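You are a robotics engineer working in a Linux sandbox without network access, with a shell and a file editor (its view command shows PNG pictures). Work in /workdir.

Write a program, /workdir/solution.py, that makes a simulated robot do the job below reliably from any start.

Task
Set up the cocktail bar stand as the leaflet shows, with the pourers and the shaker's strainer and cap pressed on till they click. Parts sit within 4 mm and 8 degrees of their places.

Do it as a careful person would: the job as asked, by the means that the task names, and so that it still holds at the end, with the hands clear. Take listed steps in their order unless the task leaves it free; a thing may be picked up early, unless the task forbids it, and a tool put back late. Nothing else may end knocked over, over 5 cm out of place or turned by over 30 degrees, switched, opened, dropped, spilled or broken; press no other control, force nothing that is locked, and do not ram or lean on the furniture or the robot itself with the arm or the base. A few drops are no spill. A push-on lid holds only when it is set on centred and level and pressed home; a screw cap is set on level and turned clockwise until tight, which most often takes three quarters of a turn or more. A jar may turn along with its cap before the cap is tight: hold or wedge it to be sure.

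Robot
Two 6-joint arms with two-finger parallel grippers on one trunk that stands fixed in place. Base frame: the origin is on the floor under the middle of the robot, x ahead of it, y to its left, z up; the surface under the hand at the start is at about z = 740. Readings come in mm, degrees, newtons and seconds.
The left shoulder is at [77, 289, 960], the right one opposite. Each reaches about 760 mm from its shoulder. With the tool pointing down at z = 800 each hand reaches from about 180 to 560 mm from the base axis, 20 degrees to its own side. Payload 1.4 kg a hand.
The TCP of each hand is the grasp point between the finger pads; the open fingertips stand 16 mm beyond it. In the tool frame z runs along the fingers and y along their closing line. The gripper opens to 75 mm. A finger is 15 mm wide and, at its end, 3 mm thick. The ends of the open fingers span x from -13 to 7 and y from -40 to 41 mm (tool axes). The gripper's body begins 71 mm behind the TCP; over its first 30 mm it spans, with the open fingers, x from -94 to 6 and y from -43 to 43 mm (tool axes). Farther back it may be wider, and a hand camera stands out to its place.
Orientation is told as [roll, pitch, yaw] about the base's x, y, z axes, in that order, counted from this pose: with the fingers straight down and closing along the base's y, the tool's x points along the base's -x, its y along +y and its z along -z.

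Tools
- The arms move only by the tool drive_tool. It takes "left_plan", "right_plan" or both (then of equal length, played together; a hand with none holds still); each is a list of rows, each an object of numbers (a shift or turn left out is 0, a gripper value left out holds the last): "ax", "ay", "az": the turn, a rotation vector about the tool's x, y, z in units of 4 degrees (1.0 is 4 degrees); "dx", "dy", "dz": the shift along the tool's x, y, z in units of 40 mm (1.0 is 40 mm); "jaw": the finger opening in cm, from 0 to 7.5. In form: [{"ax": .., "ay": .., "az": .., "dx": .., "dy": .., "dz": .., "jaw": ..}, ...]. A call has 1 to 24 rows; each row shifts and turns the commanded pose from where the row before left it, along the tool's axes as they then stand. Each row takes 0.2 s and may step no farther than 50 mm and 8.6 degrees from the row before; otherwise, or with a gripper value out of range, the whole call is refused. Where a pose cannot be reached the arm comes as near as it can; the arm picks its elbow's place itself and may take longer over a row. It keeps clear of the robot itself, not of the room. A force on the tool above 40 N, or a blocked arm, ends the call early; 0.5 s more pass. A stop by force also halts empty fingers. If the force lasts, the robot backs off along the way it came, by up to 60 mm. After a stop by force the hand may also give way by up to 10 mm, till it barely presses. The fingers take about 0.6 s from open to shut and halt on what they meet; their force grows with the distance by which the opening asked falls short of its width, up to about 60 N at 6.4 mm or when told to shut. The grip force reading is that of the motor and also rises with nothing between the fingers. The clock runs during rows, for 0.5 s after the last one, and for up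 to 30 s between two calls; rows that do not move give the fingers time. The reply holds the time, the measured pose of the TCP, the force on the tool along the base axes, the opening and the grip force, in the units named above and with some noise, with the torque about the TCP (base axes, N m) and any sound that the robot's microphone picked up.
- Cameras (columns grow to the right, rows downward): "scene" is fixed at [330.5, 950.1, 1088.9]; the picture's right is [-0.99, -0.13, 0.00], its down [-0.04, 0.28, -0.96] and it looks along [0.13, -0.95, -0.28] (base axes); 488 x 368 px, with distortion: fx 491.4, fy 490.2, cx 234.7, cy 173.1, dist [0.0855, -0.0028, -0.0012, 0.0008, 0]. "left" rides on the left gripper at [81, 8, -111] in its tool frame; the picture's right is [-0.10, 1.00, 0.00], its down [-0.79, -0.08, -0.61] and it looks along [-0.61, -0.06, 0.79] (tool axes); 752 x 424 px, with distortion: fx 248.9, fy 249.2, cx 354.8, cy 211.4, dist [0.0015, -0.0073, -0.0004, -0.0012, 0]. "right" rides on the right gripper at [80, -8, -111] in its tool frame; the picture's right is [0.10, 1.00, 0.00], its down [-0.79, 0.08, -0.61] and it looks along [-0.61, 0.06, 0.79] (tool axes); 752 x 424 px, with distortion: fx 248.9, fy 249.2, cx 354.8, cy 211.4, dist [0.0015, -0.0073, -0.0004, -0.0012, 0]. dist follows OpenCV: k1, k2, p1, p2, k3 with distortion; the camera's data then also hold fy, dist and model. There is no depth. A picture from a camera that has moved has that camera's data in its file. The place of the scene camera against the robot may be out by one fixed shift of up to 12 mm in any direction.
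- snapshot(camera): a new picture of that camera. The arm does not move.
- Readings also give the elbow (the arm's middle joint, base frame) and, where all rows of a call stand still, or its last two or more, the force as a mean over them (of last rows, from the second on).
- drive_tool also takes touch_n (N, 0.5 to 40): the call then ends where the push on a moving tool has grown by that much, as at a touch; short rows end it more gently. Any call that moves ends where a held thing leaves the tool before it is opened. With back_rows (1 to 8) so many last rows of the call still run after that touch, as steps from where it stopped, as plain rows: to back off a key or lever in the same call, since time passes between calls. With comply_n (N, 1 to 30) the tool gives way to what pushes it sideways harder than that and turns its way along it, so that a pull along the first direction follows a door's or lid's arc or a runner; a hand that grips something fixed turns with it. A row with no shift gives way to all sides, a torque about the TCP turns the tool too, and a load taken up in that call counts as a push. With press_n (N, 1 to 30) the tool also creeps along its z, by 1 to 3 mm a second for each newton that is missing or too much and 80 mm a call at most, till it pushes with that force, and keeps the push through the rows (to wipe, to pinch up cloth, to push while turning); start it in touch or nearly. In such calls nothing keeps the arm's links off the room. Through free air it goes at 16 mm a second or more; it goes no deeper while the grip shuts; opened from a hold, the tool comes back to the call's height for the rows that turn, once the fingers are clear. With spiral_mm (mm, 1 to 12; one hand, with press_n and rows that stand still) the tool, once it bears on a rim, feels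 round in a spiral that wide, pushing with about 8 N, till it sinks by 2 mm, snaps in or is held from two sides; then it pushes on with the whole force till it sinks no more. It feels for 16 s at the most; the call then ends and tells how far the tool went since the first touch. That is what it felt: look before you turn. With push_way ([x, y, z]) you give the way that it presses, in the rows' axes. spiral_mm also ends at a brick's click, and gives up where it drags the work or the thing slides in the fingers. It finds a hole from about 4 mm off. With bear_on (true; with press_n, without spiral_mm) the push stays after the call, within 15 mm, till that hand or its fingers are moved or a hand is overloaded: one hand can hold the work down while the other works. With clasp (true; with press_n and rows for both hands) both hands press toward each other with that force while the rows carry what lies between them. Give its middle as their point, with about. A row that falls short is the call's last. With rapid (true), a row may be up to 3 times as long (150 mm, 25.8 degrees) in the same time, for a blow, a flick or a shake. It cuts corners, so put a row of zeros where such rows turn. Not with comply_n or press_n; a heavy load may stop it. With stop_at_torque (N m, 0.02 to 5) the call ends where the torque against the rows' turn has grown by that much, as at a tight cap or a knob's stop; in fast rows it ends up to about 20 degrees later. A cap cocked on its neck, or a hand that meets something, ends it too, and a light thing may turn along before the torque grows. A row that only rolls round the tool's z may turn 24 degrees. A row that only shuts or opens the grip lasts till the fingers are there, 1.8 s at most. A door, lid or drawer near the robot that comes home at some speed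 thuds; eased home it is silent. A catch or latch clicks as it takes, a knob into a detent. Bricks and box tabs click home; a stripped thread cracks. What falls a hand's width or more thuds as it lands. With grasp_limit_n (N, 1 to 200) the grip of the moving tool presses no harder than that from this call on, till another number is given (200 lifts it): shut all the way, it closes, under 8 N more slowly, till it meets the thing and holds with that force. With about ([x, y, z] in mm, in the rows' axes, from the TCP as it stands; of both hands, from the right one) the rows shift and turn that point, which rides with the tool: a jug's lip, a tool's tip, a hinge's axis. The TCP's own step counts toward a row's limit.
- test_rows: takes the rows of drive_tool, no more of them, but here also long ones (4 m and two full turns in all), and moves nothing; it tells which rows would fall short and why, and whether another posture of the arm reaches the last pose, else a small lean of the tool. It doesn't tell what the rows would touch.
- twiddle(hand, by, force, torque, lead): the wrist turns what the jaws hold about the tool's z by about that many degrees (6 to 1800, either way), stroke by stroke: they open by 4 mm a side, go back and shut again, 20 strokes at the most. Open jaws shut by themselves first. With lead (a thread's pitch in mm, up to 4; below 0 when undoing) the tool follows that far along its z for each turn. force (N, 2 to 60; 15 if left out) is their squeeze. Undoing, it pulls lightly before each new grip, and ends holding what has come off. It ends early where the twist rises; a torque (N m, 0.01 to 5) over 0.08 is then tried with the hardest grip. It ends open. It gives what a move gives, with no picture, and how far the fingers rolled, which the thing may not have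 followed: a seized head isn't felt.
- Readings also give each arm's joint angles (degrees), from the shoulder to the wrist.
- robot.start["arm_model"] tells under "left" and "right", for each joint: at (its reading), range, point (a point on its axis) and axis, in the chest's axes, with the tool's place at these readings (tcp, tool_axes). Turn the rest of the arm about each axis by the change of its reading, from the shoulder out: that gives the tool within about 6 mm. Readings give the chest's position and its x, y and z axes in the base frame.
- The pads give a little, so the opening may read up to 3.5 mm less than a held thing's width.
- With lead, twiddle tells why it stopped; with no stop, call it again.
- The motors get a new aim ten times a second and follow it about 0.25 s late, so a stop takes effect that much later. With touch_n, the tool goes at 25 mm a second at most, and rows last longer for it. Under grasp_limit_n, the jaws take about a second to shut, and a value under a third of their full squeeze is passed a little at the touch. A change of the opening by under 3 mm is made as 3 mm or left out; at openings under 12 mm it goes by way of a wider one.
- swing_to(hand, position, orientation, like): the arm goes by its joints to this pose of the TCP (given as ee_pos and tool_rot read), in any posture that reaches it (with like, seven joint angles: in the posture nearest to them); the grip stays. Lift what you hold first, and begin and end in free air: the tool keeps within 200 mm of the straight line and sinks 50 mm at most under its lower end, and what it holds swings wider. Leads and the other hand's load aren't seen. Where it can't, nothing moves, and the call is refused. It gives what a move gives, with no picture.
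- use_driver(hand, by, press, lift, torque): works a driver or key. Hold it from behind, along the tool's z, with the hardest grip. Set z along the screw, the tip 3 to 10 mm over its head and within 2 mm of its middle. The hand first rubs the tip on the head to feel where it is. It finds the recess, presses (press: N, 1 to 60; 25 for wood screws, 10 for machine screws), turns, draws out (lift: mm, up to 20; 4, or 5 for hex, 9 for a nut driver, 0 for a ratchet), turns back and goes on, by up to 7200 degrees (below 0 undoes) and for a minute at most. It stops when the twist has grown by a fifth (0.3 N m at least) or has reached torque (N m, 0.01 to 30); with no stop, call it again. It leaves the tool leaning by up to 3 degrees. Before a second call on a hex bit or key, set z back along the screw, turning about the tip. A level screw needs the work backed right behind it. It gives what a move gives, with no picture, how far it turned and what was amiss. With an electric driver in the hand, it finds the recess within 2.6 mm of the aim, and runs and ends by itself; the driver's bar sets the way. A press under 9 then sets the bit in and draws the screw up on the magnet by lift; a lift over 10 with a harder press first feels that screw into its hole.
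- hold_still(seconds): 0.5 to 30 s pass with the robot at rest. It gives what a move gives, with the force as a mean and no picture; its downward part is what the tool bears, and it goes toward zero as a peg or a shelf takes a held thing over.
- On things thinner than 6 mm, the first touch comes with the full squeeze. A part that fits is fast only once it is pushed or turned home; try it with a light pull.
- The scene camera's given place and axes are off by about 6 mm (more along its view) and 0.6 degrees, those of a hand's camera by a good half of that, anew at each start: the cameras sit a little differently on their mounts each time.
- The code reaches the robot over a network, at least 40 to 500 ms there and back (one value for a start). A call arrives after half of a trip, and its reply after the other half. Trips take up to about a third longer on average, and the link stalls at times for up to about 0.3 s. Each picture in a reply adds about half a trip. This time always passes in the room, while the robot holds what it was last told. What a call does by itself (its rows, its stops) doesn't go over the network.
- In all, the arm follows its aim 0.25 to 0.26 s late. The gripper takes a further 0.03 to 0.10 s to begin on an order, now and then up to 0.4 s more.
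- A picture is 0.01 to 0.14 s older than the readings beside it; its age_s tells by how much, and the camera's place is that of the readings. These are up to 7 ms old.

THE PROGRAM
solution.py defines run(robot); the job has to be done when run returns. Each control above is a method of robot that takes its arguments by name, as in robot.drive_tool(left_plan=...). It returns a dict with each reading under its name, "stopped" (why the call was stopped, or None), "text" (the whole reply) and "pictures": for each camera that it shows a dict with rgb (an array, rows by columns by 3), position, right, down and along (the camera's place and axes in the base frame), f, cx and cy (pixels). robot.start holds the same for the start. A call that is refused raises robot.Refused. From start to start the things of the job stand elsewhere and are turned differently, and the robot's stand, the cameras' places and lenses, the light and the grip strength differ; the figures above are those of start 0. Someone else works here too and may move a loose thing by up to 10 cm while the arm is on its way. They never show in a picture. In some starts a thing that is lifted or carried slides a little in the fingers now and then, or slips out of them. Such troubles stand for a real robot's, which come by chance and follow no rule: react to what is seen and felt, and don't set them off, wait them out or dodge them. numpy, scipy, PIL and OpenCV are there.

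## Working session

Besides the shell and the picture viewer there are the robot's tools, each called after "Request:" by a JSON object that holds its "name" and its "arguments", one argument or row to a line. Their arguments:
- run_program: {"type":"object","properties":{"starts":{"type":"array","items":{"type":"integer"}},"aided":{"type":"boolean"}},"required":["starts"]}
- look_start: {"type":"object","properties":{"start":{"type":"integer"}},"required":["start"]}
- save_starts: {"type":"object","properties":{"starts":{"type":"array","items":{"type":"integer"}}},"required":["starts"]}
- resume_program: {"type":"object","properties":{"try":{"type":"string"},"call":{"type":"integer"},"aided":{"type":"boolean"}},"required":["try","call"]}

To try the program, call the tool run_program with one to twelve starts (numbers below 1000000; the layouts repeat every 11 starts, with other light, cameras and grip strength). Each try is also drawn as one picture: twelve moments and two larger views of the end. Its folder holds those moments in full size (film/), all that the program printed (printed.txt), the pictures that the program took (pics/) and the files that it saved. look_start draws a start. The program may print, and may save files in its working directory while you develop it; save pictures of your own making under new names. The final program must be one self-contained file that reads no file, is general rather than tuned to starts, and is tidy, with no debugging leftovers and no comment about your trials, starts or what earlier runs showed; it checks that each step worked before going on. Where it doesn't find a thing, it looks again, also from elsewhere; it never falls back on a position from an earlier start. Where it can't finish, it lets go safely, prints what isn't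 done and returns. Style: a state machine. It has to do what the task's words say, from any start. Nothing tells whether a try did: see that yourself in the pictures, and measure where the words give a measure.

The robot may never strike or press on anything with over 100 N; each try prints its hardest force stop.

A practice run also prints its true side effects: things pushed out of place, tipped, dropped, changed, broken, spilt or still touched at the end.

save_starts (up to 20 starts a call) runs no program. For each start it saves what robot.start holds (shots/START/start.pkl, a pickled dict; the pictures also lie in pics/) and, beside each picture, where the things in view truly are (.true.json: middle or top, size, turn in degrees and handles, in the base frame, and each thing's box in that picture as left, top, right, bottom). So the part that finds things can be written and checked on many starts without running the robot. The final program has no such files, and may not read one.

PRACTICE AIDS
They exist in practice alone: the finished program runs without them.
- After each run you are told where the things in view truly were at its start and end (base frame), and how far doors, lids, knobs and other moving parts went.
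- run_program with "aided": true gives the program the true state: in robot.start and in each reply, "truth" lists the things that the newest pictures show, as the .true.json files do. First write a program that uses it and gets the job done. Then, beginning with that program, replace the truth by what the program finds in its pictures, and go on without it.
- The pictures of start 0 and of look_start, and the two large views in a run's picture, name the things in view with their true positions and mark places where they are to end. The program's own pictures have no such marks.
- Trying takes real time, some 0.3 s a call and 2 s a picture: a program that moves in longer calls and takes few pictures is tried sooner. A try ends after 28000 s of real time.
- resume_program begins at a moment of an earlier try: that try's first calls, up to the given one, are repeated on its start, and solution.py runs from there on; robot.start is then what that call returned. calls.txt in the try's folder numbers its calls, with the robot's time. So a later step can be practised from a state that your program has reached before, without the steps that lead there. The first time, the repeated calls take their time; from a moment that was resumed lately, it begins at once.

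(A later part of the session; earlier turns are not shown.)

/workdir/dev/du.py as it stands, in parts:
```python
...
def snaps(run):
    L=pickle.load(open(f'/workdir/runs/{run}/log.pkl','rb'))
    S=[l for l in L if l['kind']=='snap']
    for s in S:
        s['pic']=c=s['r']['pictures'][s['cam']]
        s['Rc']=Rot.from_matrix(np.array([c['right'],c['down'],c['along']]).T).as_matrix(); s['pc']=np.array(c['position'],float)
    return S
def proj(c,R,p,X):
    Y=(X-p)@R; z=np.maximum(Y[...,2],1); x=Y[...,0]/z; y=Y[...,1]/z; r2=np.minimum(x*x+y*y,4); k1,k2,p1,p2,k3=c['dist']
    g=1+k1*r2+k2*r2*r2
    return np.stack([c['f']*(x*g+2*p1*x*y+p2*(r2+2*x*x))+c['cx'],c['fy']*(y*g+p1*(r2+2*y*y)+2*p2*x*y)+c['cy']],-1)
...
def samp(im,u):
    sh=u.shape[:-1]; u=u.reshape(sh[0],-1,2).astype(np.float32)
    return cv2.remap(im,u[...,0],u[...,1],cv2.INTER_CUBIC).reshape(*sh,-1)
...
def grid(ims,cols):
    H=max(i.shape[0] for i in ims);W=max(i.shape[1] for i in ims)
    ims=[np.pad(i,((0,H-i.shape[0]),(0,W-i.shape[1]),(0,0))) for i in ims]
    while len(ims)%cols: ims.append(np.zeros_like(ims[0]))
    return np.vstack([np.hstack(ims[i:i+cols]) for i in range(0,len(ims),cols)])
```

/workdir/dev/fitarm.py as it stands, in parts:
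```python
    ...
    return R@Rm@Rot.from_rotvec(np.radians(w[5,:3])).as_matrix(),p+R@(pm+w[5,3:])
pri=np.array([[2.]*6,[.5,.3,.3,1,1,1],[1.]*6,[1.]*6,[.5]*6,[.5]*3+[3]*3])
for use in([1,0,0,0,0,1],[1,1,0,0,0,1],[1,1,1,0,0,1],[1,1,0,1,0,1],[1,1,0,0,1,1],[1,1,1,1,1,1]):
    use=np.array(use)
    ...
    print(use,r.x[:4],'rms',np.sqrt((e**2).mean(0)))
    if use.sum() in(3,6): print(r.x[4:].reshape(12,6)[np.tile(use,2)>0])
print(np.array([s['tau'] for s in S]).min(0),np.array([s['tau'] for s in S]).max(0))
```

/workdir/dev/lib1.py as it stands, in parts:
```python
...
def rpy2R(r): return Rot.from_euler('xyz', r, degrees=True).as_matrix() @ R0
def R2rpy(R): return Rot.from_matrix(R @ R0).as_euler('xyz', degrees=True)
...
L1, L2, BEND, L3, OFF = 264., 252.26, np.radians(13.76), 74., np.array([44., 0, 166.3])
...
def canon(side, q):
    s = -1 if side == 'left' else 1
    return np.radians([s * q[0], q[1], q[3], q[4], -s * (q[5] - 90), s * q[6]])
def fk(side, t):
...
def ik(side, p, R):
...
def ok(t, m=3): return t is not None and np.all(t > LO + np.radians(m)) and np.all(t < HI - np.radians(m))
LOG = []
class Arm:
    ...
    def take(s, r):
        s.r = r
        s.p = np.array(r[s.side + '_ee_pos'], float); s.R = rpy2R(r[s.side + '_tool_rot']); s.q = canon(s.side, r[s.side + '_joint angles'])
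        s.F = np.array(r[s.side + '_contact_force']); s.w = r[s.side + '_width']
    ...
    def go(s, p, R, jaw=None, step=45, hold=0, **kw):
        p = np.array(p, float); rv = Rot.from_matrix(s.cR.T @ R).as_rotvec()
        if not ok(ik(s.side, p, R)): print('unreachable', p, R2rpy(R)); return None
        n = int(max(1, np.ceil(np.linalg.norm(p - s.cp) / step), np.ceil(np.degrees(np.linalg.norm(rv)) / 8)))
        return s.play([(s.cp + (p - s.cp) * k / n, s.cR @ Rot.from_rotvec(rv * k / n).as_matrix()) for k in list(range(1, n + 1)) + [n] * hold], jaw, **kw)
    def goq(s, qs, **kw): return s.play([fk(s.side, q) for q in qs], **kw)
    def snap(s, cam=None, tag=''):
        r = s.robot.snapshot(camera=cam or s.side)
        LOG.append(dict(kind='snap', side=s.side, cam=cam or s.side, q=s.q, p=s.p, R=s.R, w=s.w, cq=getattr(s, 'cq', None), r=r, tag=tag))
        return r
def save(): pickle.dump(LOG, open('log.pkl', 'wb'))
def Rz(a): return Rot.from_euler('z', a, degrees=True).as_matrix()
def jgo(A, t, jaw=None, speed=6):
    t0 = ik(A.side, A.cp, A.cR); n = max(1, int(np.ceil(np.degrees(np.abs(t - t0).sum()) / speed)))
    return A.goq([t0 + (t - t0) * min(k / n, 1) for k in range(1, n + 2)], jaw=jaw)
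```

```bash
cd /workdir/dev; cat > t.py <<'E'
from du import *
S=snaps('008_start4')
ims=[]
for s in S:
    if 'c' in s:
        u=proj(s['pic'],s['Rc'],s['pc'],s['c']).round().astype(int)
        im=np.pad(s['pic']['rgb'],((90,90),(90,90),(0,0)))[u[1]+20:u[1]+160,u[0]+25:u[0]+155][::-1,::-1]
        ims.append(cv2.resize(im,None,fx=1.3,fy=1.3,interpolation=cv2.INTER_CUBIC))
print(len(S),len(ims),[ (i,s['tag']) for i,s in enumerate(S) if i==0 or s['tag']!=S[i-1]['tag']])
cv2.imwrite('../v/a.jpg',grid(ims,8)[...,::-1],[1,90])
cv2.imwrite('../v/b.jpg',grid([s['pic']['rgb'][::-1,::-1][120:424,150:600] for s in S if s['tag']=='hand'][:6],3)[...,::-1],[1,90])
E
python3 t.py
```

```text
Traceback (most recent call last):
  File "/workdir/dev/t.py", line 8, in <module>
    ims.append(cv2.resize(im,None,fx=1.3,fy=1.3,interpolation=cv2.INTER_CUBIC))
               ~~~~~~~~~~^^^^^^^^^^^^^^^^^^^^^^^^^^^^^^^^^^^^^^^^^^^^^^^^^^^^^
cv2.error: OpenCV(4.12.0) /io/opencv/modules/imgproc/src/resize.cpp:4208: error: (-215:Assertion failed) !ssize.empty() in function 'resize'
```

View /workdir/v/a.jpg

```text
The path /workdir/v/a.jpg does not exist. Please provide a valid path.
```

View /workdir/v/b.jpg

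```text
The path /workdir/v/b.jpg does not exist. Please provide a valid path.
```

```bash
cd /workdir/dev; sed -i "s/        im=np.pad/        if not(0<u[0]<752 and 0<u[1]<424): print('off',s['tag'],u,s['p'],fk(s['side'],s['cq'])[0]); continue\n        im=np.pad/" t.py; python3 t.py; cat ../runs/008_start4/printed.txt | head -20
```

```text
off cap [-108718  -70670] [ 542.2 -133.2  827.6] [ 308.49 -414.02  814.78]
off cap [-109040  -86448] [ 547.1 -130.7  830.7] [ 314.06 -415.34  815.39]
off cap [-9489 -5624] [ 538.5 -131.8  832.2] [ 311.84 -409.3   817.03]
off cap [ 12483 -59843] [ 508.3 -172.   837.2] [ 310.2  -405.07  815.99]
76 51 [(0, 'finger'), (14, 'hand'), (21, 'orange bitters bottle'), (25, 'green bitters bottle'), (29, 'red bitters bottle'), (33, 'olive pick'), (44, 'olive jar'), (48, 'steel jigger'), (52, 'shaker tin'), (56, 'brass pourer'), (68, 'shaker strainer'), (72, 'cap')]
orange bitters bottle 4
green bitters bottle 4
red bitters bottle 4
olive pick 3
olive pick 4
olive pick 4
steel stirrer 0
wooden muddler 0
olive jar 4
steel jigger 4
shaker tin 4
brass pourer 4
brass pourer 4
brass pourer 4
shaker strainer 4
cap 4
```

View /workdir/v/a.jpg

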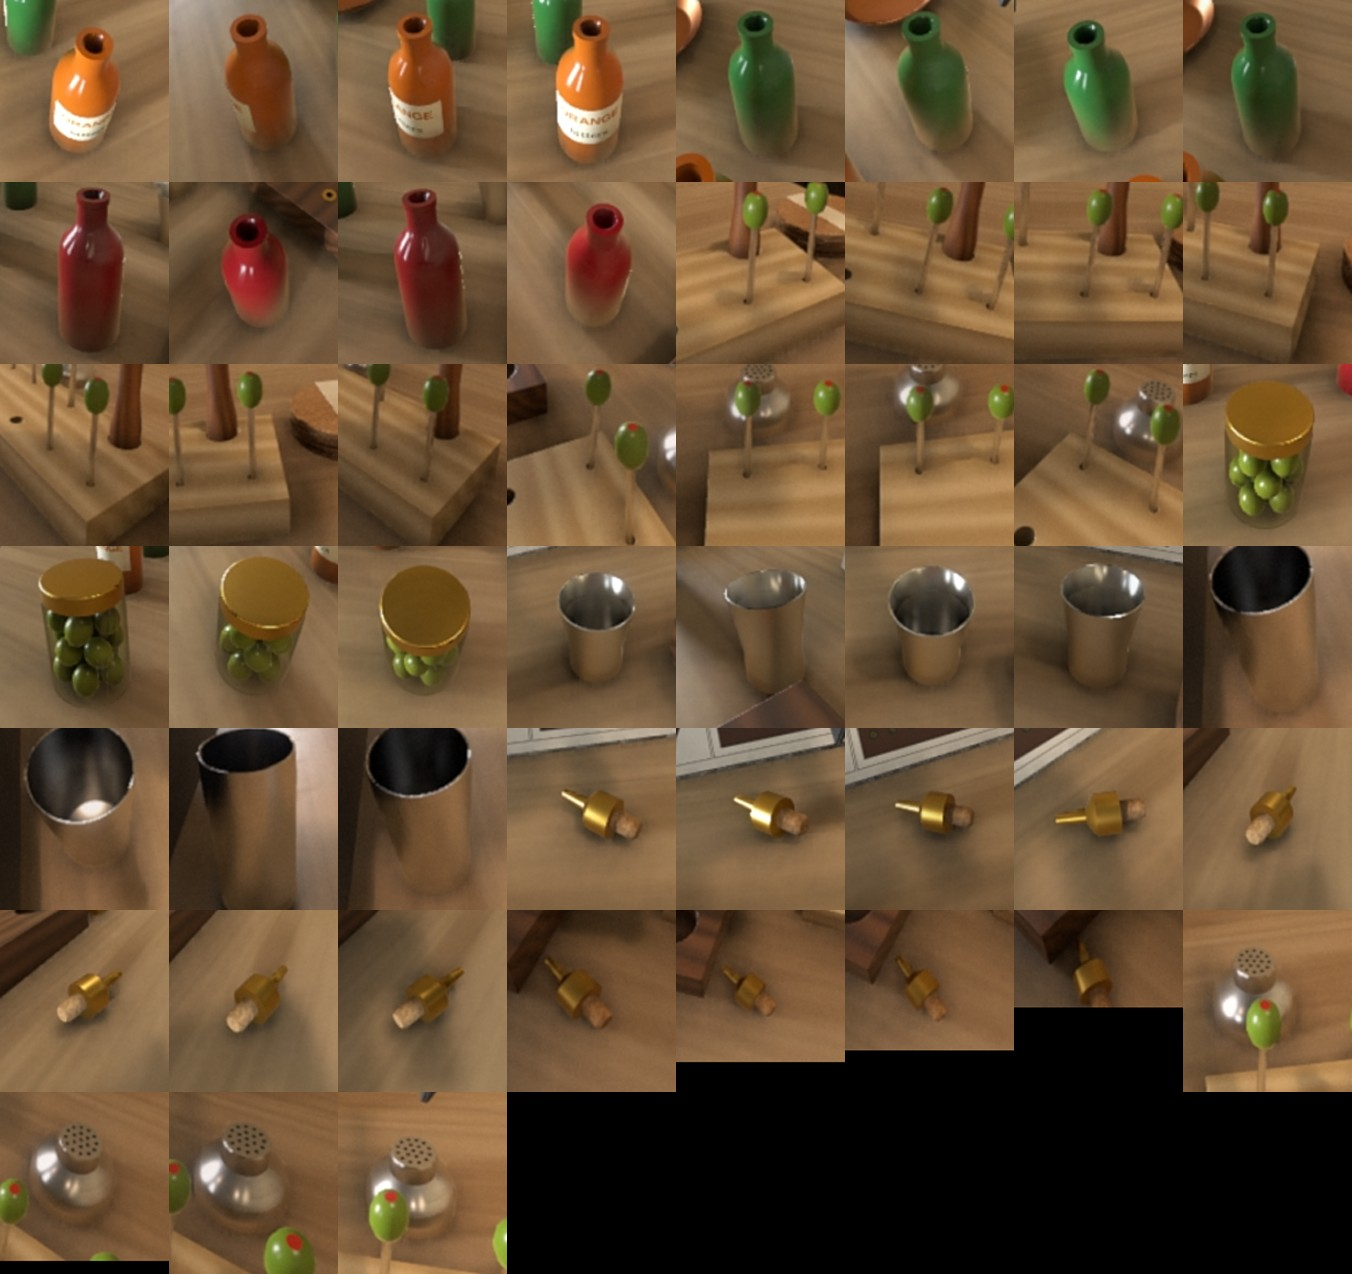

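View /workdir/v/b.jpg

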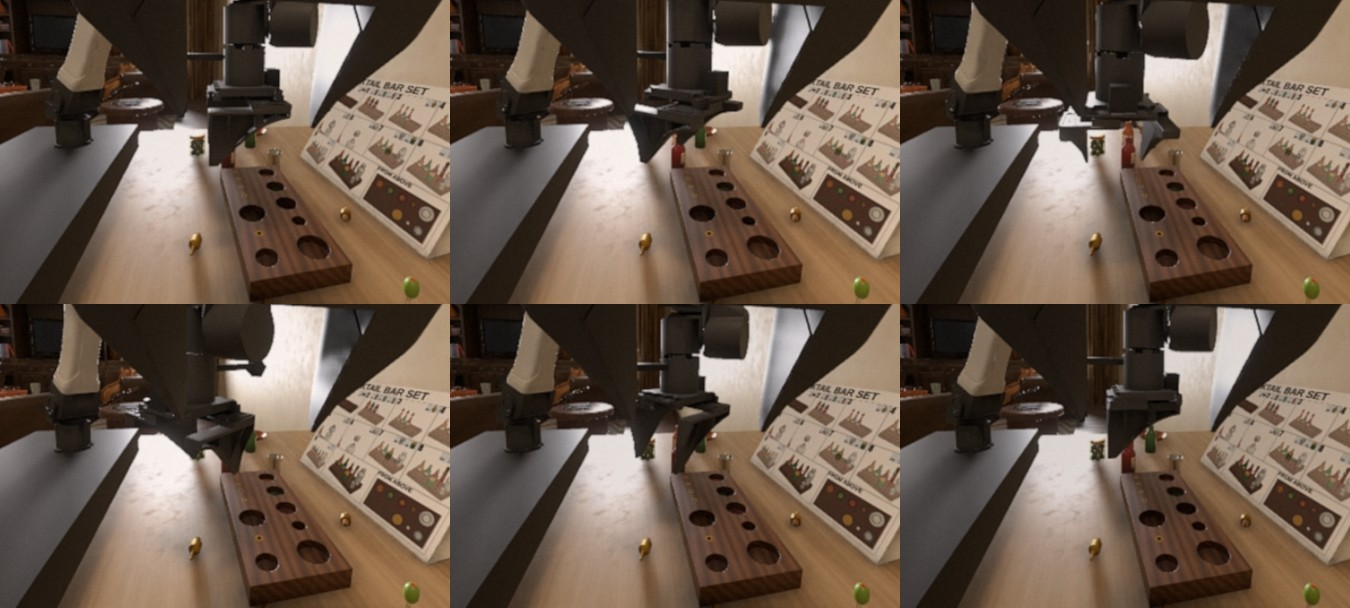

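```bash
cd /workdir/dev; cat > t.py <<'E'
from du import *
L=pickle.load(open('../runs/008_start4/log.pkl','rb'))
n=0
for i,l in enumerate(L):
    if l['kind']!='move': continue
    r=l['r'];s=l['side'];p,R=fk(s,l['cmd'][-1]) if l['cmd'][-1] is not None else (0,0)
    e=np.array(r[s+'_ee_pos'])-p
    ex={k:v for k,v in r.items() if not any(w in k for w in('ee_pos','tool_rot','force','torque','width','joint angles','elbow','chest','truth','text','pictures','clock','stopped','allow'))}
    if (np.linalg.norm(e)>22 or ex) and n<9: n+=1; print(i,s,len(l['cmd']),p,e,np.degrees(l['cmd'][-1]),r[s+'_joint angles'],ex,r['stopped'],'\n   ',r['text'].split('\n')[-4:-2], r['text'].split('\n')[0])
E
python3 t.py
```

```text
203 left 3 [608.38 118.36 935.  ] [14.92 -4.96 20.7 ] [-16.49  59.81  27.91  61.47 -10.89  17.39] [16.7, 57.1, 0.0, 30.6, 55.7, 79.9, -17.1] {} None 
    ['right_elbow: [-13.9, -316.9, 1206.0]', "left joints allow a turn about the tool's z of: [100.0, -140.0]"] clock: 339.7
224 right 11 [389.06 -32.8  935.  ] [  8.94  -1.2  -11.5 ] [ 45.72  27.47  81.45  57.94 -28.68  52.98] [39.9, 33.1, 0.0, 73.8, 60.9, 102.1, 31.2] {'right hand out of reach, approached as far as the arm can': 'row 5 (row 5: the arm would meet the other arm; short by 2.0 mm and 3.0 degrees)'} None 
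    ['right hand out of reach, approached as far as the arm can: row 5 (row 5: the arm would meet the other arm; short by 2.0 mm and 3.0 degrees)', "right joints allow a turn about the tool's z of: [80.0, 0.0]"] clock: 377.6
225 right 4 [389.06 -32.8  818.98] [  8.74  -1.2  103.22] [ 45.72  35.01  97.32  34.52 -28.68  52.98] [39.9, 33.1, 0.0, 74.2, 60.7, 102.2, 31.3] {'right hand out of reach, approached as far as the arm can': 'row 1 (row 1: the arm would meet the other arm; short by 36.0 mm and 0.0 degrees)'} None 
    ['right hand out of reach, approached as far as the arm can: row 1 (row 1: the arm would meet the other arm; short by 36.0 mm and 0.0 degrees)', "right joints allow a turn about the tool's z of: [80.0, 0.0]"] clock: 378.4
227 right 3 [389.06 -32.8  935.  ] [30.84  3.9  96.7 ] [ 45.72  27.47  81.45  57.94 -28.68  52.98] [38.7, 40.3, 0.0, 37.0, 85.7, 102.2, 30.4] {'right hand out of reach, approached as far as the arm can': 'row 3 (row 3: joint 4 at its end (1 is at the shoulder); short by 21.0 mm and 0.0 degrees)'} None 
    ['right hand out of reach, approached as far as the arm can: row 3 (row 3: joint 4 at its end (1 is at the shoulder); short by 21.0 mm and 0.0 degrees)', "right joints allow a turn about the tool's z of: [60.0, -10.0]"] clock: 379.8
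228 right 18 [409.3  -23.76 930.  ] [  4.2  -14.44  85.1 ] [39.36 51.32 41.52 84.46 -9.05 24.81] [37.0, 42.0, 0.0, 37.6, 87.5, 96.0, 18.4] {} None 
    ['right_elbow: [216.9, -182.0, 1155.9]', "right joints allow a turn about the tool's z of: [80.0, -40.0]"] clock: 384.0
229 right 4 [409.3  -23.76 822.13] [13.   -4.84 77.37] [39.36 52.05 64.88 60.37 -9.05 24.81] [37.2, 42.2, 0.0, 64.1, 63.1, 95.9, 18.5] {} None 
    ['right_elbow: [217.0, -181.0, 1155.1]', "right joints allow a turn about the tool's z of: [100.0, 0.0]"] clock: 385.4
231 right 3 [409.3  -23.76 930.  ] [12.8  -8.84 83.9 ] [39.36 51.32 41.52 84.46 -9.05 24.81] [36.9, 41.8, 0.0, 38.4, 84.6, 95.9, 18.2] {} None 
    ['right_elbow: [216.9, -182.0, 1157.0]', "right joints allow a turn about the tool's z of: [80.0, -40.0]"] clock: 386.8
232 right 16 [397.28 -36.18 935.  ] [  5.72 -15.72  66.9 ] [36.84 25.96 82.76 51.21  1.76  4.94] [33.1, 19.5, 0.0, 78.0, 56.8, 82.7, -1.1] {} None 
    ['right_elbow: [150.0, -241.0, 1208.9]', "right joints allow a turn about the tool's z of: [120.0, 0.0]"] clock: 390.6
233 right 4 [397.28 -36.18 823.3 ] [13.22 -6.52 81.6 ] [36.84 32.98 98.57 28.38  1.76  4.94] [33.5, 22.4, 0.0, 96.6, 33.7, 82.4, -1.1] {} None 
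    ['right_elbow: [161.1, -233.0, 1204.1]', "right joints allow a turn about the tool's z of: [120.0, -120.0]"] clock: 392.1
```

```bash
cd /workdir/dev; cat >> du.py <<'E'
def jac(side,q):
    p,R=fk(side,q);J=[]
    for d in np.eye(6):
        p2,R2=fk(side,q+1e-5*d);J.append(np.r_[(p2-p)/1e-5/1000,Rot.from_matrix(R2@R.T).as_rotvec()/1e-5])
    return np.array(J).T
E
cat > t.py <<'E'
from du import *
for run in('006_start4','007_start4'):
  L=pickle.load(open(f'../runs/{run}/log.pkl','rb'))
  for side in('left','right'):
    T=[];D=[]
    for l in L:
        if l['kind']!='move' or l['side']!=side: continue
        r=l['r'];q=canon(side,r[side+'_joint angles'])
        T.append(jac(side,q).T@np.r_[r[side+'_contact_force'],r[side+'_wrist_torque']]);D.append(np.degrees(l['cmd'][-1]-q))
    T=np.array(T);D=np.array(D)
    k=(T*D).sum(0)/(D*D).sum(0)
    print(run,side,'Nm/deg',k,'Nm/rad',k*57.3,'\n  sd',D.std(0),'mean',D.mean(0),'resid deg',(T/k-D).std(0),(T/k-D).mean(0))
E
python3 t.py
```

```text
006_start4 left Nm/deg [-0.17 -0.18 -0.82 -0.33 -0.08 -0.06] Nm/rad [ -9.65 -10.23 -47.27 -18.91  -4.56  -3.72] 
  sd [0.26 1.1  0.53 0.63 0.63 0.47] mean [-0.03 -0.04 -0.18 -0.17  0.02 -0.01] resid deg [1.56 2.6  0.69 1.58 1.12 0.48] [ 0.02 -0.68 -0.04 -0.17  0.    0.1 ]
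006_start4 right Nm/deg [-0.44 -0.22 -0.42 -0.05 -0.14 -0.09] Nm/rad [-25.47 -12.37 -24.16  -2.85  -8.19  -5.13] 
  sd [0.31 1.15 0.61 0.61 0.53 0.43] mean [ 0.06  0.03 -0.52  0.14 -0.12 -0.02] resid deg [0.48 1.78 1.19 9.3  0.52 0.38] [ 0.08 -0.69  0.09 -2.3   0.27  0.11]
007_start4 left Nm/deg [-0.03  0.16 -1.13  0.32 -0.01 -0.04] Nm/rad [ -1.73   9.3  -64.55  18.32  -0.54  -2.1 ] 
  sd [0.29 1.08 0.81 0.66 0.87 0.64] mean [-0.1   0.03  0.06 -0.18 -0.11 -0.01] resid deg [ 7.29  2.64  0.36  2.18 10.38  2.72] [ 3.39  0.36 -0.08  0.2   1.61  0.27]
007_start4 right Nm/deg [-0.16  0.23 -0.87  0.56  0.03 -0.05] Nm/rad [ -9.15  13.32 -49.57  31.83   1.7   -2.67] 
  sd [0.31 1.43 1.04 0.87 0.76 0.57] mean [-0.01  0.17 -0.35  0.17  0.02  0.05] resid deg [2.31 2.09 0.81 1.5  3.75 2.25] [-0.69  0.29  0.13  0.12  1.16 -0.31]
```

```bash
cd /workdir/dev; cat > t.py <<'E'
from du import *
S=snaps('008_start4')
print([s['w'] for s in S[:14]])
ims=[]
for i in (0,3,5,7,10,12):
    im=np.ascontiguousarray(S[i]['pic']['rgb'][150:424,140:600]); im=(255*(im/255.)**.6).astype(np.uint8)
    for x in range(150,600,50): cv2.putText(im,str(x),(x-150,10),0,.3,(255,255,0)); im[12:17,x-140]=(255,255,0)
    for y in range(200,424,50): cv2.putText(im,str(y),(6,y-147),0,.3,(255,255,0)); im[y-150,:5]=(255,255,0)
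    ims.append(im)
cv2.imwrite('../v/a.jpg',grid(ims,3)[...,::-1],[1,92])
E
python3 t.py
```

```text
[75.0, 60.1, 44.9, 30.0, 14.9, 0.0, 75.0, 75.0, 60.1, 44.9, 30.0, 14.9, 0.0, 74.5]
```

View /workdir/v/a.jpg

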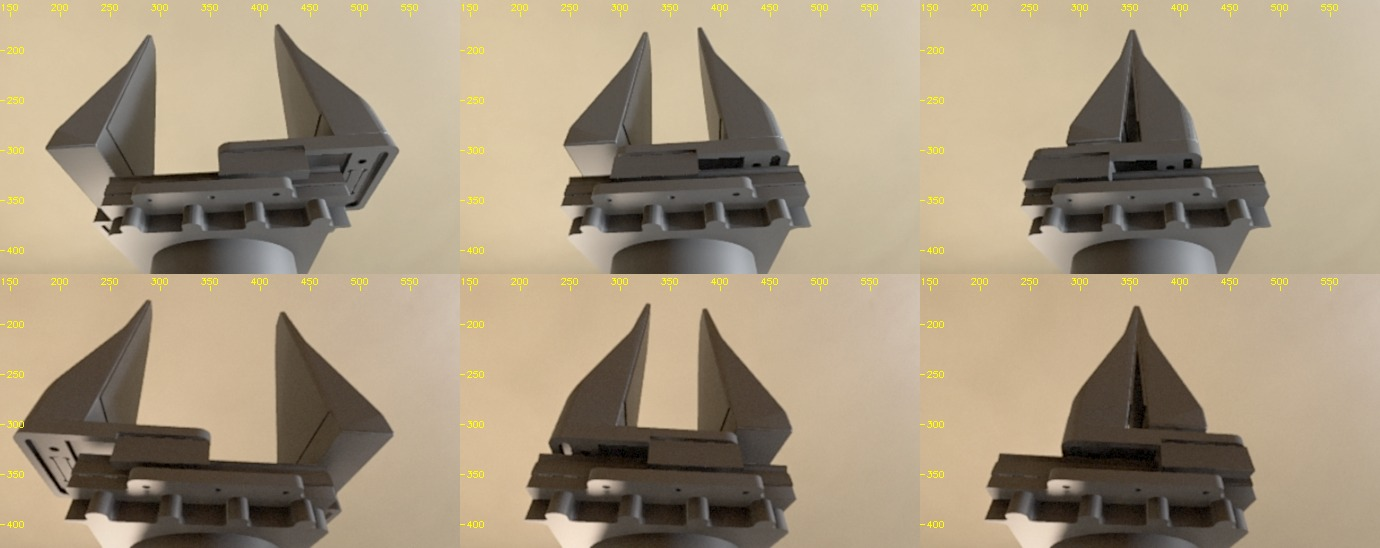

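```bash
cd /workdir/dev; cat >> du.py <<'E'
def mount(side):
    sg=1 if side=='left' else -1
    r=np.array([-.0985*sg,.9951,0]);a=np.array([-.6089,-.0597*sg,.791]);return Rot.from_matrix(np.array([r,np.cross(a,r),a]).T).as_matrix(),np.array([80.3,7.6*sg,-110.4])
E
cat > t.py <<'E'
from du import *
S=snaps('008_start4')
for side,idx in(('left',range(0,5)),('right',range(7,12))):
    Rm,pm=mount(side);sg=1 if side=='left' else -1
    print(side,'   minus finger: outer, inner | plus finger: inner, outer (x, y-w/2, z), mirrored for right')
    for ang in (30.6,31,32,34,36,39,42,46,50,54,58):
        a=np.radians(ang);t=np.arange(-1.1,1.1,.0005);d=np.c_[-np.sin(a)+0*t,t*sg,np.cos(a)+0*t]
        E=[];W=[]
        for i in idx:
            c=S[i]['pic'];g=samp(c['rgb'].astype(np.float32),proj(c,Rm,pm,pm+100*d)[None])[0][:,0]
            bg=np.percentile(g,85);m=(g<(bg+90)/2).astype(int);e=np.nonzero(np.diff(m))[0]
            if len(e)==4: E.append(t[e]);W.append(S[i]['w']/2)
        if len(E)<3: continue
        E=np.array(E);W=np.array(W);o=[]
        for k in range(4):
            s=-1 if k<2 else 1;m,b=np.polyfit(W*s,E[:,k],1);rho=1/m
            o.append(np.array([pm[0]-rho*np.sin(a),b*rho+pm[1]*sg,pm[2]+rho*np.cos(a)]).round(1))
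        print(ang,len(E),*o)
E
python3 t.py
```

```text
left    minus finger: outer, inner | plus finger: inner, outer (x, y-w/2, z), mirrored for right
30.6 5 [ 4.2 -5.2 18.3] [ 2.5 -1.7 21.2] [ 2.5 -1.7 21.2] [ 4.   1.7 18.6]
31 5 [ 4.1 -5.6 16.4] [ 1.5 -1.7 20.8] [ 1.6 -1.8 20.5] [ 3.7  2.1 17. ]
32 5 [ 4.2 -6.3 11.5] [-1.8 -1.7 21. ] [-1.1 -1.9 19.9] [ 3.7  2.9 12.2]
34 5 [ 4.2 -7.9  2.4] [-7.6 -1.7 19.9] [-7.9 -1.8 20.3] [3.9 4.5 2.9]
36 5 [ 4.3 -9.3 -5.8] [-11.2  -1.7  15.6] [-11.8  -1.7  16.4] [ 3.8  6.  -5.1]
39 5 [  4.4 -13.5 -16.7] [-17.4  -1.9  10.3] [-17.4  -1.7  10.3] [  3.8  10.2 -16. ]
42 5 [  4.9 -17.1 -26.6] [-22.1  -1.8   3.3] [-23.4  -1.5   4.7] [  4.   14.1 -25.7]
46 5 [  4.6 -21.8 -37.3] [-29.9  -2.5  -4. ] [-30.2  -1.1  -3.6] [  3.6  18.9 -36.4]
50 5 [  4.7 -25.7 -47. ] [-36.7  -2.9 -12.2] [-37.8  -0.6 -11.3] [  2.6  22.6 -45.2]
54 5 [  4.3 -26.7 -55.2] [-43.6  -3.4 -20.3] [-44.4  -0.2 -19.8] [  1.4  23.5 -53.1]
right    minus finger: outer, inner | plus finger: inner, outer (x, y-w/2, z), mirrored for right
31 5 [ 6.2 -4.  13. ] [ 4.9 -0.8 15. ] [ 5.1 -0.6 14.7] [ 6.2  2.5 12.9]
32 5 [ 6.1 -4.8  8.3] [ 1.4 -0.9 15.8] [ 1.8 -0.6 15.3] [6.1 3.4 8.4]
34 5 [ 6.1 -6.3 -0.4] [-4.4 -0.8 15.2] [-3.7 -0.7 14.2] [ 6.2  4.9 -0.6]
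36 5 [ 6.3 -7.6 -8.6] [-8.7 -0.9 12.1] [-7.9 -0.7 11. ] [ 6.1  6.4 -8.2]
39 5 [  6.3 -11.1 -19.1] [-14.3  -0.9   6.4] [-13.5  -0.6   5.5] [  6.6   9.6 -19.4]
42 5 [  6.7 -14.8 -28.6] [-19.4  -0.9   0.3] [-18.8  -0.6  -0.4] [  6.2  13.6 -28.1]
46 5 [  6.3 -19.5 -38.9] [-25.8  -1.2  -7.9] [-25.8  -0.1  -7.9] [  6.5  18.  -39.1]
50 5 [  6.7 -23.1 -48.6] [-32.5  -1.6 -15.8] [-32.5   0.4 -15.8] [  6.2  21.9 -48.2]
54 5 [  5.9 -26.3 -56.4] [-40.3  -2.3 -22.8] [-39.5   0.9 -23.4] [  4.3  24.3 -55.1]
```

```bash
cd /workdir/dev; python3 - <<'E'
s=open('fitarm.py').read()
s=s.replace("for use in([1,0,0,0,0,1],[1,1,0,0,0,1],[1,1,1,0,0,1],[1,1,0,1,0,1],[1,1,0,0,1,1],[1,1,1,1,1,1]):","for use in([1,1,0,0,0,1],[1,1,0,1,0,1]):")
s=s.replace("np.array([80.3,7.6*sg,-110.4])","np.array([80.3,7.6*sg,-110.4])+([1.9,1.75,-3.7] if sg>0 else [-.2,-.75,.3])").replace("[.5]*3+[3]*3","[.3]*3+[.25]*3").replace("if use.sum() in(3,6)","if 1")
open('fitarm.py','w').write(s)
E
python3 fitarm.py 007_start4
```

```text
[1 1 0 0 0 1] [445.93 152.07 772.15   0.2 ] rms [0.18 0.23 0.18 1.35 1.08 1.62 1.05 1.14 1.04]
[[ 0.12 -1.74  1.25  0.18 -0.07  2.37]
 [ 0.    0.09 -0.05  0.51  0.79  0.24]
 [-0.27 -0.    0.39  1.48 -0.03 -1.29]
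 [-0.61  0.07  0.04  1.38  0.39  1.83]
 [-0.    0.08 -0.08  0.86 -1.1   0.24]
 [ 0.19  0.65 -1.14  0.56  0.14 -0.04]]
[1 1 0 1 0 1] [447.14 151.81 771.45   0.02] rms [0.17 0.21 0.1  0.99 0.78 1.27 0.43 0.62 0.76]
[[ 0.03 -1.35 -0.21  0.06 -0.03  2.6 ]
 [-0.    0.09  0.17  0.43  0.67  0.13]
 [-0.51 -0.08 -0.04 -0.   -0.08 -0.02]
 [-0.28  0.    0.25  1.43 -0.02 -1.65]
 [-0.48  0.62 -0.55  1.38  0.16  1.44]
 [ 0.    0.05 -0.03  1.08 -0.47  0.12]
 [-0.54 -0.08  0.    0.02 -0.12  0.01]
 [-0.02  0.28 -0.63  0.86  0.11 -0.14]]
[-0.    3.48  5.31  0.01 -0.23 -0.02] [ 0.   12.68  6.04  0.82  0.27  0.02]
```

```bash
cd /workdir; cat > dev/lib2.py <<'E'
CAL = {'left': ([0.12, -1.74, 1.25, 0.18, -0.07, 2.37], [0., 0.09, -0.05, 0.51, 0.79, 0.24]), 'right': ([-0.61, 0.07, 0.04, 1.38, 0.39, 1.83], [0., 0.08, -0.08, 0.86, -1.1, 0.24])}
STAND = np.array([445.9, 152.1, 772.]), Rz(.2)
HOLE = dict(orange=(36, 122.8), green=(36, 58.6), red=(36, -5.6), muddler=(38, -59.8), tin=(34, -119.8), jar=(-38, -23.5), jigger=(-42, -125.8), p1=(-39.8, 136.7), p2=(-39.8, 102.6), p3=(-39.8, 68.4), p4=(-39.8, 34.2), stirrer=(-39.8, -77.9))
def hole(n): return STAND[0] + STAND[1] @ [*HOLE[n], 0]
def levers(side, q):
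    def pot(t):
        p, R = fk(side, t)
        e = L1 * np.cos(t[1]); f = e + L2 * np.cos(t[1] + t[2] - BEND); c = (p + R @ [-38, 0, -120])[2] - 960
        return 9.81e-3 * (1.2 * e * .5 + 1.0 * (e + f) / 2 + .45 * f + 1.2 * c)
    return np.array([-(pot(q + 1e-4 * d) - pot(q)) / 1e-4 for d in np.eye(6)])
def dq(side, q): return np.radians(CAL[side][0] + np.array(CAL[side][1]) * levers(side, q))
def true(A):
    q = ik(A.side, A.p, A.R); return fk(A.side, q + dq(A.side, q))
def qfor(A, p, R):
    q = ik(A.side, np.array(p, float), R); assert ok(q), ('unreachable', p, q); return q - dq(A.side, q)
def tool(yaw, lean): return Rz(yaw) @ rpy2R([0, -lean, 0])
def rep(A, tag):
    r = A.r; p, R = true(A)
    ex = {k: v for k, v in r.items() if not any(w in k for w in ('ee_pos', 'tool_rot', 'contact_force', 'wrist_torque', 'width', 'joint angles', 'elbow', 'chest', 'truth', 'text', 'pictures', 'clock', 'allow', 'gripper_force')) and v}
    print('%-9s' % tag, r['clock'], p.round(1), R2rpy(R).round(1), 'F', A.F, 'w', A.w, r[A.side + '_gripper_force'], ex)
def sync(A):
    q = A.q.copy(); p, R = fk(A.side, q)
    r = A.robot.swing_to(hand=A.side, position=p.tolist(), orientation=R2rpy(R).tolist(), like=A.r[A.side + '_joint angles'])
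    A.take(r); A.cp, A.cR = p, R
def dither(A, q0, amp=1.2, n=10):
    A.goq([q0 + np.radians(amp * (1 - k / n) * (1, 1, -1, -1)[k % 4]) * np.array([.5, -1, 1, .8, .8, .6]) for k in range(n + 1)])
def fine(A, p, R, tip=np.zeros(3), tol=1., n=4, amp=1.2):
    p = np.array(p, float); c = p.copy()
    for k in range(n):
        dither(A, qfor(A, c, R), amp); tp, tR = true(A); e = p + R @ tip - tp - tR @ tip
        print('   fine', e)
        if np.hypot(*e[:2]) < tol and abs(e[2]) < 4: break
        c += .6 * e
def tgo(A, p, R, **kw): return A.go(*fk(A.side, qfor(A, p, R)), **kw)
def truth(A, name):
    A.snap(); r = A.snap('scene')
    print('TRUTH', [(t['name'], t['centre'], t['tilt'], t['yaw'], t['foot_top_z']) for t in LOG[-2]['r']['truth'] + r['truth'] if name in t['name']][:4])
def press(A, rows=2, **kw):
    way = (true(A)[1].T @ [0, 0, -1.]).tolist(); t = time.time()
    r = A.robot.drive_tool(**{A.side + '_plan': [dict(dx=0.)] * rows}, push_way=way, **kw); A.take(r)
    LOG.append(dict(kind='press', side=A.side, kw=kw, r=r)); rep(A, 'press %.1fs' % (time.time() - t))
def grip(A, jaw, **kw):
    r = A.robot.drive_tool(**{A.side + '_plan': [dict(jaw=jaw / 10)]}, **kw); A.take(r); rep(A, 'grip')
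def pick(A, p, R, jaw, up=60):
    p = np.array(p, float)
    jgo(A, qfor(A, p + [0, 0, up], R), jaw=jaw, speed=9); fine(A, p + [0, 0, 35], R, tol=1.5, n=2); A.snap(tag='pre')
    e = p + [0, 0, 35] - true(A)[0]
    tgo(A, p, R, step=10, hold=1); rep(A, 'down')
    for k in range(3):
        e = p - true(A)[0]
        if np.abs(e).max() < 1.5: break
        A.go(A.cp + .8 * e, A.cR); rep(A, 'adj')
    grip(A, 0); A.snap(tag='held'); g = true(A)
    A.go(A.cp + [0, 0, up], A.cR, step=15); rep(A, 'up')
    return g
E
cat > dev/e5.py <<'E'
def run(robot):
    A = Arm(robot, 'left')
    for name, c, off, lean in (('red', [405, 371], [0, 0], 10), ('green', [507, 527], [2.5, 0], 15), ('orange', [427, 520], [0, 3.5], 10)):
        R = tool(15, lean); g = pick(A, [*c, 826], R, 50, up=75)
        tip = g[1].T @ (np.array([*c, 740]) - g[0]); print('tip', tip)
        R = Rz(-30) @ g[1]; h = hole(name) + [*off, 0]
        if name != 'red': jgo(A, qfor(A, h + [-20, 90, 60] - R @ tip, R))
        jgo(A, qfor(A, h + [0, 0, 40] - R @ tip, R)); fine(A, h + [0, 0, 12] - R @ tip, R, tip); A.snap(tag='over')
        press(A, press_n=10, spiral_mm=5); print(A.r['text'].split('\n')[-4:]); p, Rt = true(A); print('  tip-hole', p + Rt @ tip - hole(name))
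        truth(A, name)
        grip(A, 40); truth(A, name)
        r = robot.drive_tool(left_plan=[dict(dz=-.5)] * 3); A.take(r); rep(A, 'back'); sync(A); rep(A, 'sync')
    save()
E
cat dev/lib1.py dev/lib2.py dev/e5.py > solution.py
```

```text
(no output)
```

Request:
{"name": "run_program", "arguments": {
  "starts": [4],
  "aided": true
}}

```text
start 4: the program ran to its end; ended at 144 s after 69 calls; force stops 0; side effects: none; picture: runs/009_start4/film.png
truly, at the start (base frame, mm): orange bitters bottle middle [427.0, 520.0, 787.0], turned -104.0 degrees; green bitters bottle middle [507.0, 527.0, 787.0], turned 113.0 degrees; red bitters bottle middle [405.0, 371.0, 787.0], turned 85.0 degrees; olive pick middle [462.0, -247.0, 789.0], turned -93.0 degrees; olive pick middle [460.0, -291.0, 789.0], turned -93.0 degrees; olive pick middle [523.0, -98.0, 789.0], turned -93.0 degrees; olive pick middle [519.0, -143.0, 789.0], turned -93.0 degrees; steel stirrer middle [519.0, -205.0, 819.0], turned -93.0 degrees; wooden muddler middle [514.0, -272.0, 815.0], turned -93.0 degrees; olive jar middle [325.0, 481.0, 774.0], turned -80.0 degrees; steel jigger middle [536.0, 354.0, 765.0], turned 171.0 degrees; shaker tin middle [204.0, -236.0, 790.0], turned 161.0 degrees; brass pourer middle [606.0, 120.0, 750.0], turned 52.0 degrees; brass pourer middle [308.0, 95.0, 750.0], turned -106.0 degrees; brass pourer middle [385.0, -39.0, 750.0], turned 66.0 degrees; shaker strainer middle [600.0, -115.0, 762.0], turned -104.0 degrees
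truly, at the end (base frame, mm): orange bitters bottle middle [425.0, 521.0, 787.0], turned -100.0 degrees; green bitters bottle middle [470.0, 202.0, 808.0], turned 83.0 degrees; red bitters bottle middle [485.0, 144.0, 803.0], turned 51.0 degrees; olive pick middle [462.0, -247.0, 789.0], turned -93.0 degrees; olive pick middle [460.0, -291.0, 789.0], turned -93.0 degrees; olive pick middle [523.0, -98.0, 789.0], turned -93.0 degrees; olive pick middle [519.0, -143.0, 789.0], turned -93.0 degrees; steel stirrer middle [519.0, -205.0, 819.0], turned -93.0 degrees; wooden muddler middle [514.0, -272.0, 815.0], turned -93.0 degrees; olive jar middle [325.0, 481.0, 774.0], turned -80.0 degrees; steel jigger middle [536.0, 354.0, 765.0], turned 171.0 degrees; shaker tin middle [204.0, -236.0, 790.0], turned 161.0 degrees; brass pourer middle [606.0, 120.0, 750.0], turned 52.0 degrees; brass pourer middle [308.0, 95.0, 750.0], turned -106.0 degrees; brass pourer middle [385.0, -39.0, 750.0], turned 66.0 degrees; shaker strainer middle [600.0, -115.0, 762.0], turned -104.0 degrees
.0, 0.0001], [0.0, 1.0, 0.0001], [-0.0001, -0.0001, 1.0]]']
  tip-hole [ 6.94  1.68 -1.03]
TRUTH [('green bitters bottle', [487.0, 210.0, 819.0], 2, 82.0, [770.0, 868.0]), ('green bitters bottle', [487.0, 210.0, 819.0], 2, 82.0, [770.0, 867.0])]
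grip      96.9 [485.8 218.2 843.2] [ -0.5 -16.2 -14.7] F [-2.1  0.   0.9] w 40.3 0.0 {'left_mean force': [-3.68, -0.91, 3.0], 'right_mean force': [0.18, 0.15, -0.18]}
TRUTH [('green bitters bottle', [470.0, 202.0, 808.0], 27, 83.0, [754.0, 863.0]), ('green bitters bottle', [470.0, 202.0, 808.0], 27, 83.0, [754.0, 863.0])]
back      98.4 [469.2 221.9 883.2] [ -0.3 -15.2 -14.7] F [ 0.6 -0.3 -0.4] w 40.3 0.0 {}
sync      99.3 [466.2 221.  882.8] [ -0.5 -14.5 -14.8] F [0.3 0.3 0.4] w 40.3 0.1 {}
   fine [ 2.73 -0.19 -1.21]
   fine [-0.47 -0.22 -2.38]
down      109.5 [429.9 521.9 838.3] [  0.5 -11.   14.9] F [-0.1  0.4  0.9] w 50.4 0.1 {}
adj       110.3 [426.2 520.3 827.9] [  0.4 -10.7  14.9] F [-0.2 -0.6  1.9] w 50.4 0.0 {}
adj       111.1 [428.1 520.7 826.5] [  0.5 -11.   14.9] F [ 0.1 -0.3  1.1] w 50.4 0.1 {}
grip      112.6 [435.  524.8 829.4] [  1.2 -13.1  14.7] F [1.  1.1 2.9] w 0.0 43.6 {'left_mean force': [0.57, 0.02, 3.17], 'right_mean force': [0.08, 0.4, -0.01]}
up        114.3 [423.3 517.3 875.8] [ 0.1 -9.2 14.8] F [ 0.3 -0.2 -1.6] w 0.0 42.9 {}
tip [28.99 -4.33 85.01]
   fine [ 2.49 -0.39  0.27]
   fine [-3.27 -0.1  -4.19]
   fine [ 0.71 -0.69  1.71]
press 8.3s 139.8 [495.4 279.  801.6] [  1.3 -14.2 -15.2] F [-0.5 -0.3  1.4] w 0.0 43.1 {'left_mean force': [-0.09, 0.01, 1.33], 'right_mean force': [0.04, 0.04, 0.03]}
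['right_elbow: [107.1, -318.8, 1222.0]', "left joints allow a turn about the tool's z of: [110.0, -130.0]", 'chest position: [-0.1, 0.0, 960.1]', 'chest axes: [[1.0, 0.0, 0.0], [0.0, 1.0, 0.0], [0.0, 0.0, 1.0]]']
  tip-hole [  6.41   3.61 -60.03]
TRUTH [('orange bitters bottle', [425.0, 521.0, 787.0], 0, -100.0, [740.0, 835.0]), ('orange bitters bottle', [425.0, 521.0, 787.0], 0, -100.0, [740.0, 835.0])]
grip      141.2 [495.7 278.7 801.4] [  1.4 -14.3 -15.3] F [-0.2 -0.4  0.6] w 39.9 0.1 {'left_mean force': [0.41, -0.3, 1.45], 'right_mean force': [0.06, 0.0, 0.01]}
TRUTH [('orange bitters bottle', [425.0, 521.0, 787.0], 0, -100.0, [740.0, 835.0]), ('orange bitters bottle', [425.0, 521.0, 787.0], 0, -100.0, [740.0, 835.0])]
back      142.8 [478.7 279.6 840.2] [  1.1 -13.  -15.2] F [ 0.8 -0.2 -2.3] w 39.9 0.1 {}
sync      143.6 [476.2 279.5 840. ] [  1.1 -12.4 -15.2] F [0.5 0.7 0.3] w 39.9 0.1 {}
```

```bash
cd /workdir; sed -i 's/and v}/and v and "mean" not in k}/' dev/lib2.py; head -32 runs/009_start4/printed.txt | grep -v "^\['" | sed "s/{'left_mean.*//" | cut -c1-200; cat > dev/sn.py <<'E'
from du import *
# sn.py run cols scale x0 y0 x1 y1 [indices]  (upright picture)
S=[s for s in snaps(sys.argv[1]) if s['cam']!='scene'];cols=int(sys.argv[2]);k=float(sys.argv[3]);x0,y0,x1,y1=map(int,sys.argv[4:8])
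I=[int(a) for a in sys.argv[8:]] or range(len(S));ims=[]
for i in I:
    im=cv2.resize(S[i]['pic']['rgb'][::-1,::-1][y0:y1,x0:x1],None,fx=k,fy=k,interpolation=cv2.INTER_CUBIC).copy()
    cv2.putText(im,f"{i} {S[i]['tag']}",(3,14),0,.5,(255,255,0));ims.append(im)
cv2.imwrite('/workdir/v/a.jpg',grid(ims,cols)[...,::-1],[1,90])
E
cd dev; python3 sn.py 009_start4 4 1.3 270 150 520 400 0 1 2 3 4 5 6 7 8 9 10 11
```

```text
   fine [ 0.81 -0.57  0.4 ]
down      6.6 [408.1 372.9 834.5] [ -0.1 -10.8  15. ] F [ 0.5 -0.3  1.6] w 50.0 0.0 {}
adj       7.4 [405.  371.7 828. ] [ -0.1 -10.7  15. ] F [-1.2 -0.6  1.3] w 50.0 0.0 {}
adj       8.2 [406.4 372.1 826.8] [ -0.2 -11.   15. ] F [-0.2 -0.4  1.3] w 50.0 0.0 {}
grip      9.8 [414.7 373.3 833.1] [ -0.3 -13.2  15. ] F [-1.2 -0.4  7.4] w 17.4 56.7 
up        11.6 [401.1 370.9 879.8] [-0.1 -9.  15. ] F [-0.3 -0.4 -2.7] w 17.4 55.9 {}
tip [30.9   0.76 88.36]
   fine [ 1.04 -1.47 -0.46]
   fine [ 1.7  -0.94  0.28]
   fine [ 0.73 -0.47  2.74]
press 23.4s 44.0 [490.1 147.4 849.4] [ -0.9 -17.1 -14.6] F [-2.  -0.4  5.7] w 17.4 55.3 
["left joints allow a turn about the tool's z of: [130.0, -110.0]", 'the left tool went since the first touch: [-2.4, 1.5, 0.8]', 'chest position: [-0.2, 0.0, 960.1]', 'chest axes: [[1.0, 0.0, 0.0001]
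  tip-hole [  4.51   1.11 -16.14]
TRUTH [('red bitters bottle', [485.0, 144.0, 804.0], 1, 54.0, [756.0, 852.0]), ('red bitters bottle', [485.0, 144.0, 804.0], 1, 54.0, [756.0, 852.0])]
grip      45.4 [486.3 149.9 840.2] [ -0.7 -15.5 -14.7] F [ 0.8 -1.   2.7] w 40.3 0.6 
TRUTH [('red bitters bottle', [486.0, 144.0, 803.0], 0, 54.0, [756.0, 851.0]), ('red bitters bottle', [486.0, 144.0, 803.0], 0, 54.0, [756.0, 851.0])]
back      47.0 [463.4 157.9 875.3] [ -0.6 -12.4 -14.7] F [-0.2  0.5 -1.1] w 40.3 0.0 {}
sync      47.8 [460.9 158.1 874.8] [ -0.5 -11.9 -14.7] F [ 1.  -0.6  0.6] w 40.3 0.0 {}
   fine [ 2.11  0.1  -2.68]
   fine [-1.08 -1.21 -4.23]
down      59.2 [508.6 528.8 839.8] [  0.4 -16.1  15.1] F [ 0.1 -0.1  1.3] w 50.4 0.1 {}
adj       60.1 [504.8 527.3 828.5] [  0.3 -15.6  15.2] F [0.5 0.1 1.6] w 50.4 0.1 {}
adj       60.9 [506.7 527.3 824.7] [  0.3 -15.9  15.1] F [-1.4 -0.1  1. ] w 50.4 0.0 {}
grip      62.4 [506.7 527.5 823.9] [  0.4 -15.8  15.1] F [-3.5 -1.9  2.7] w 33.0 55.9 
up        64.2 [506.3 526.8 877.6] [  0.1 -14.5  15.2] F [-2.2 -0.9 -2.7] w 33.0 56.2 {}
tip [22.68 -1.12 80.73]
   fine [ 4.62 -1.3   2.78]
   fine [-0.41 -0.12 -0.17]
press 18.3s 95.5 [486.6 214.7 854.8] [ -0.3 -17.4 -14.7] F [-5.5 -0.8  5.6] w 32.8 55.0 
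["left joints allow a turn about the tool's z of: [120.0, -120.0]", 'the left tool went since the first touch: [-1.6, 1.0, 0.0]', 'chest position: [-0.2, -0.1, 960.1]', 'chest axes: [[1.0, 0.0, 0.0001
  tip-hole [ 6.94  1.68 -1.03]
TRUTH [('green bitters bottle', [487.0, 210.0, 819.0], 2, 82.0, [770.0, 868.0]), ('green bitters bottle', [487.0, 210.0, 819.0], 2, 82.0, [770.0, 867.0])]
```

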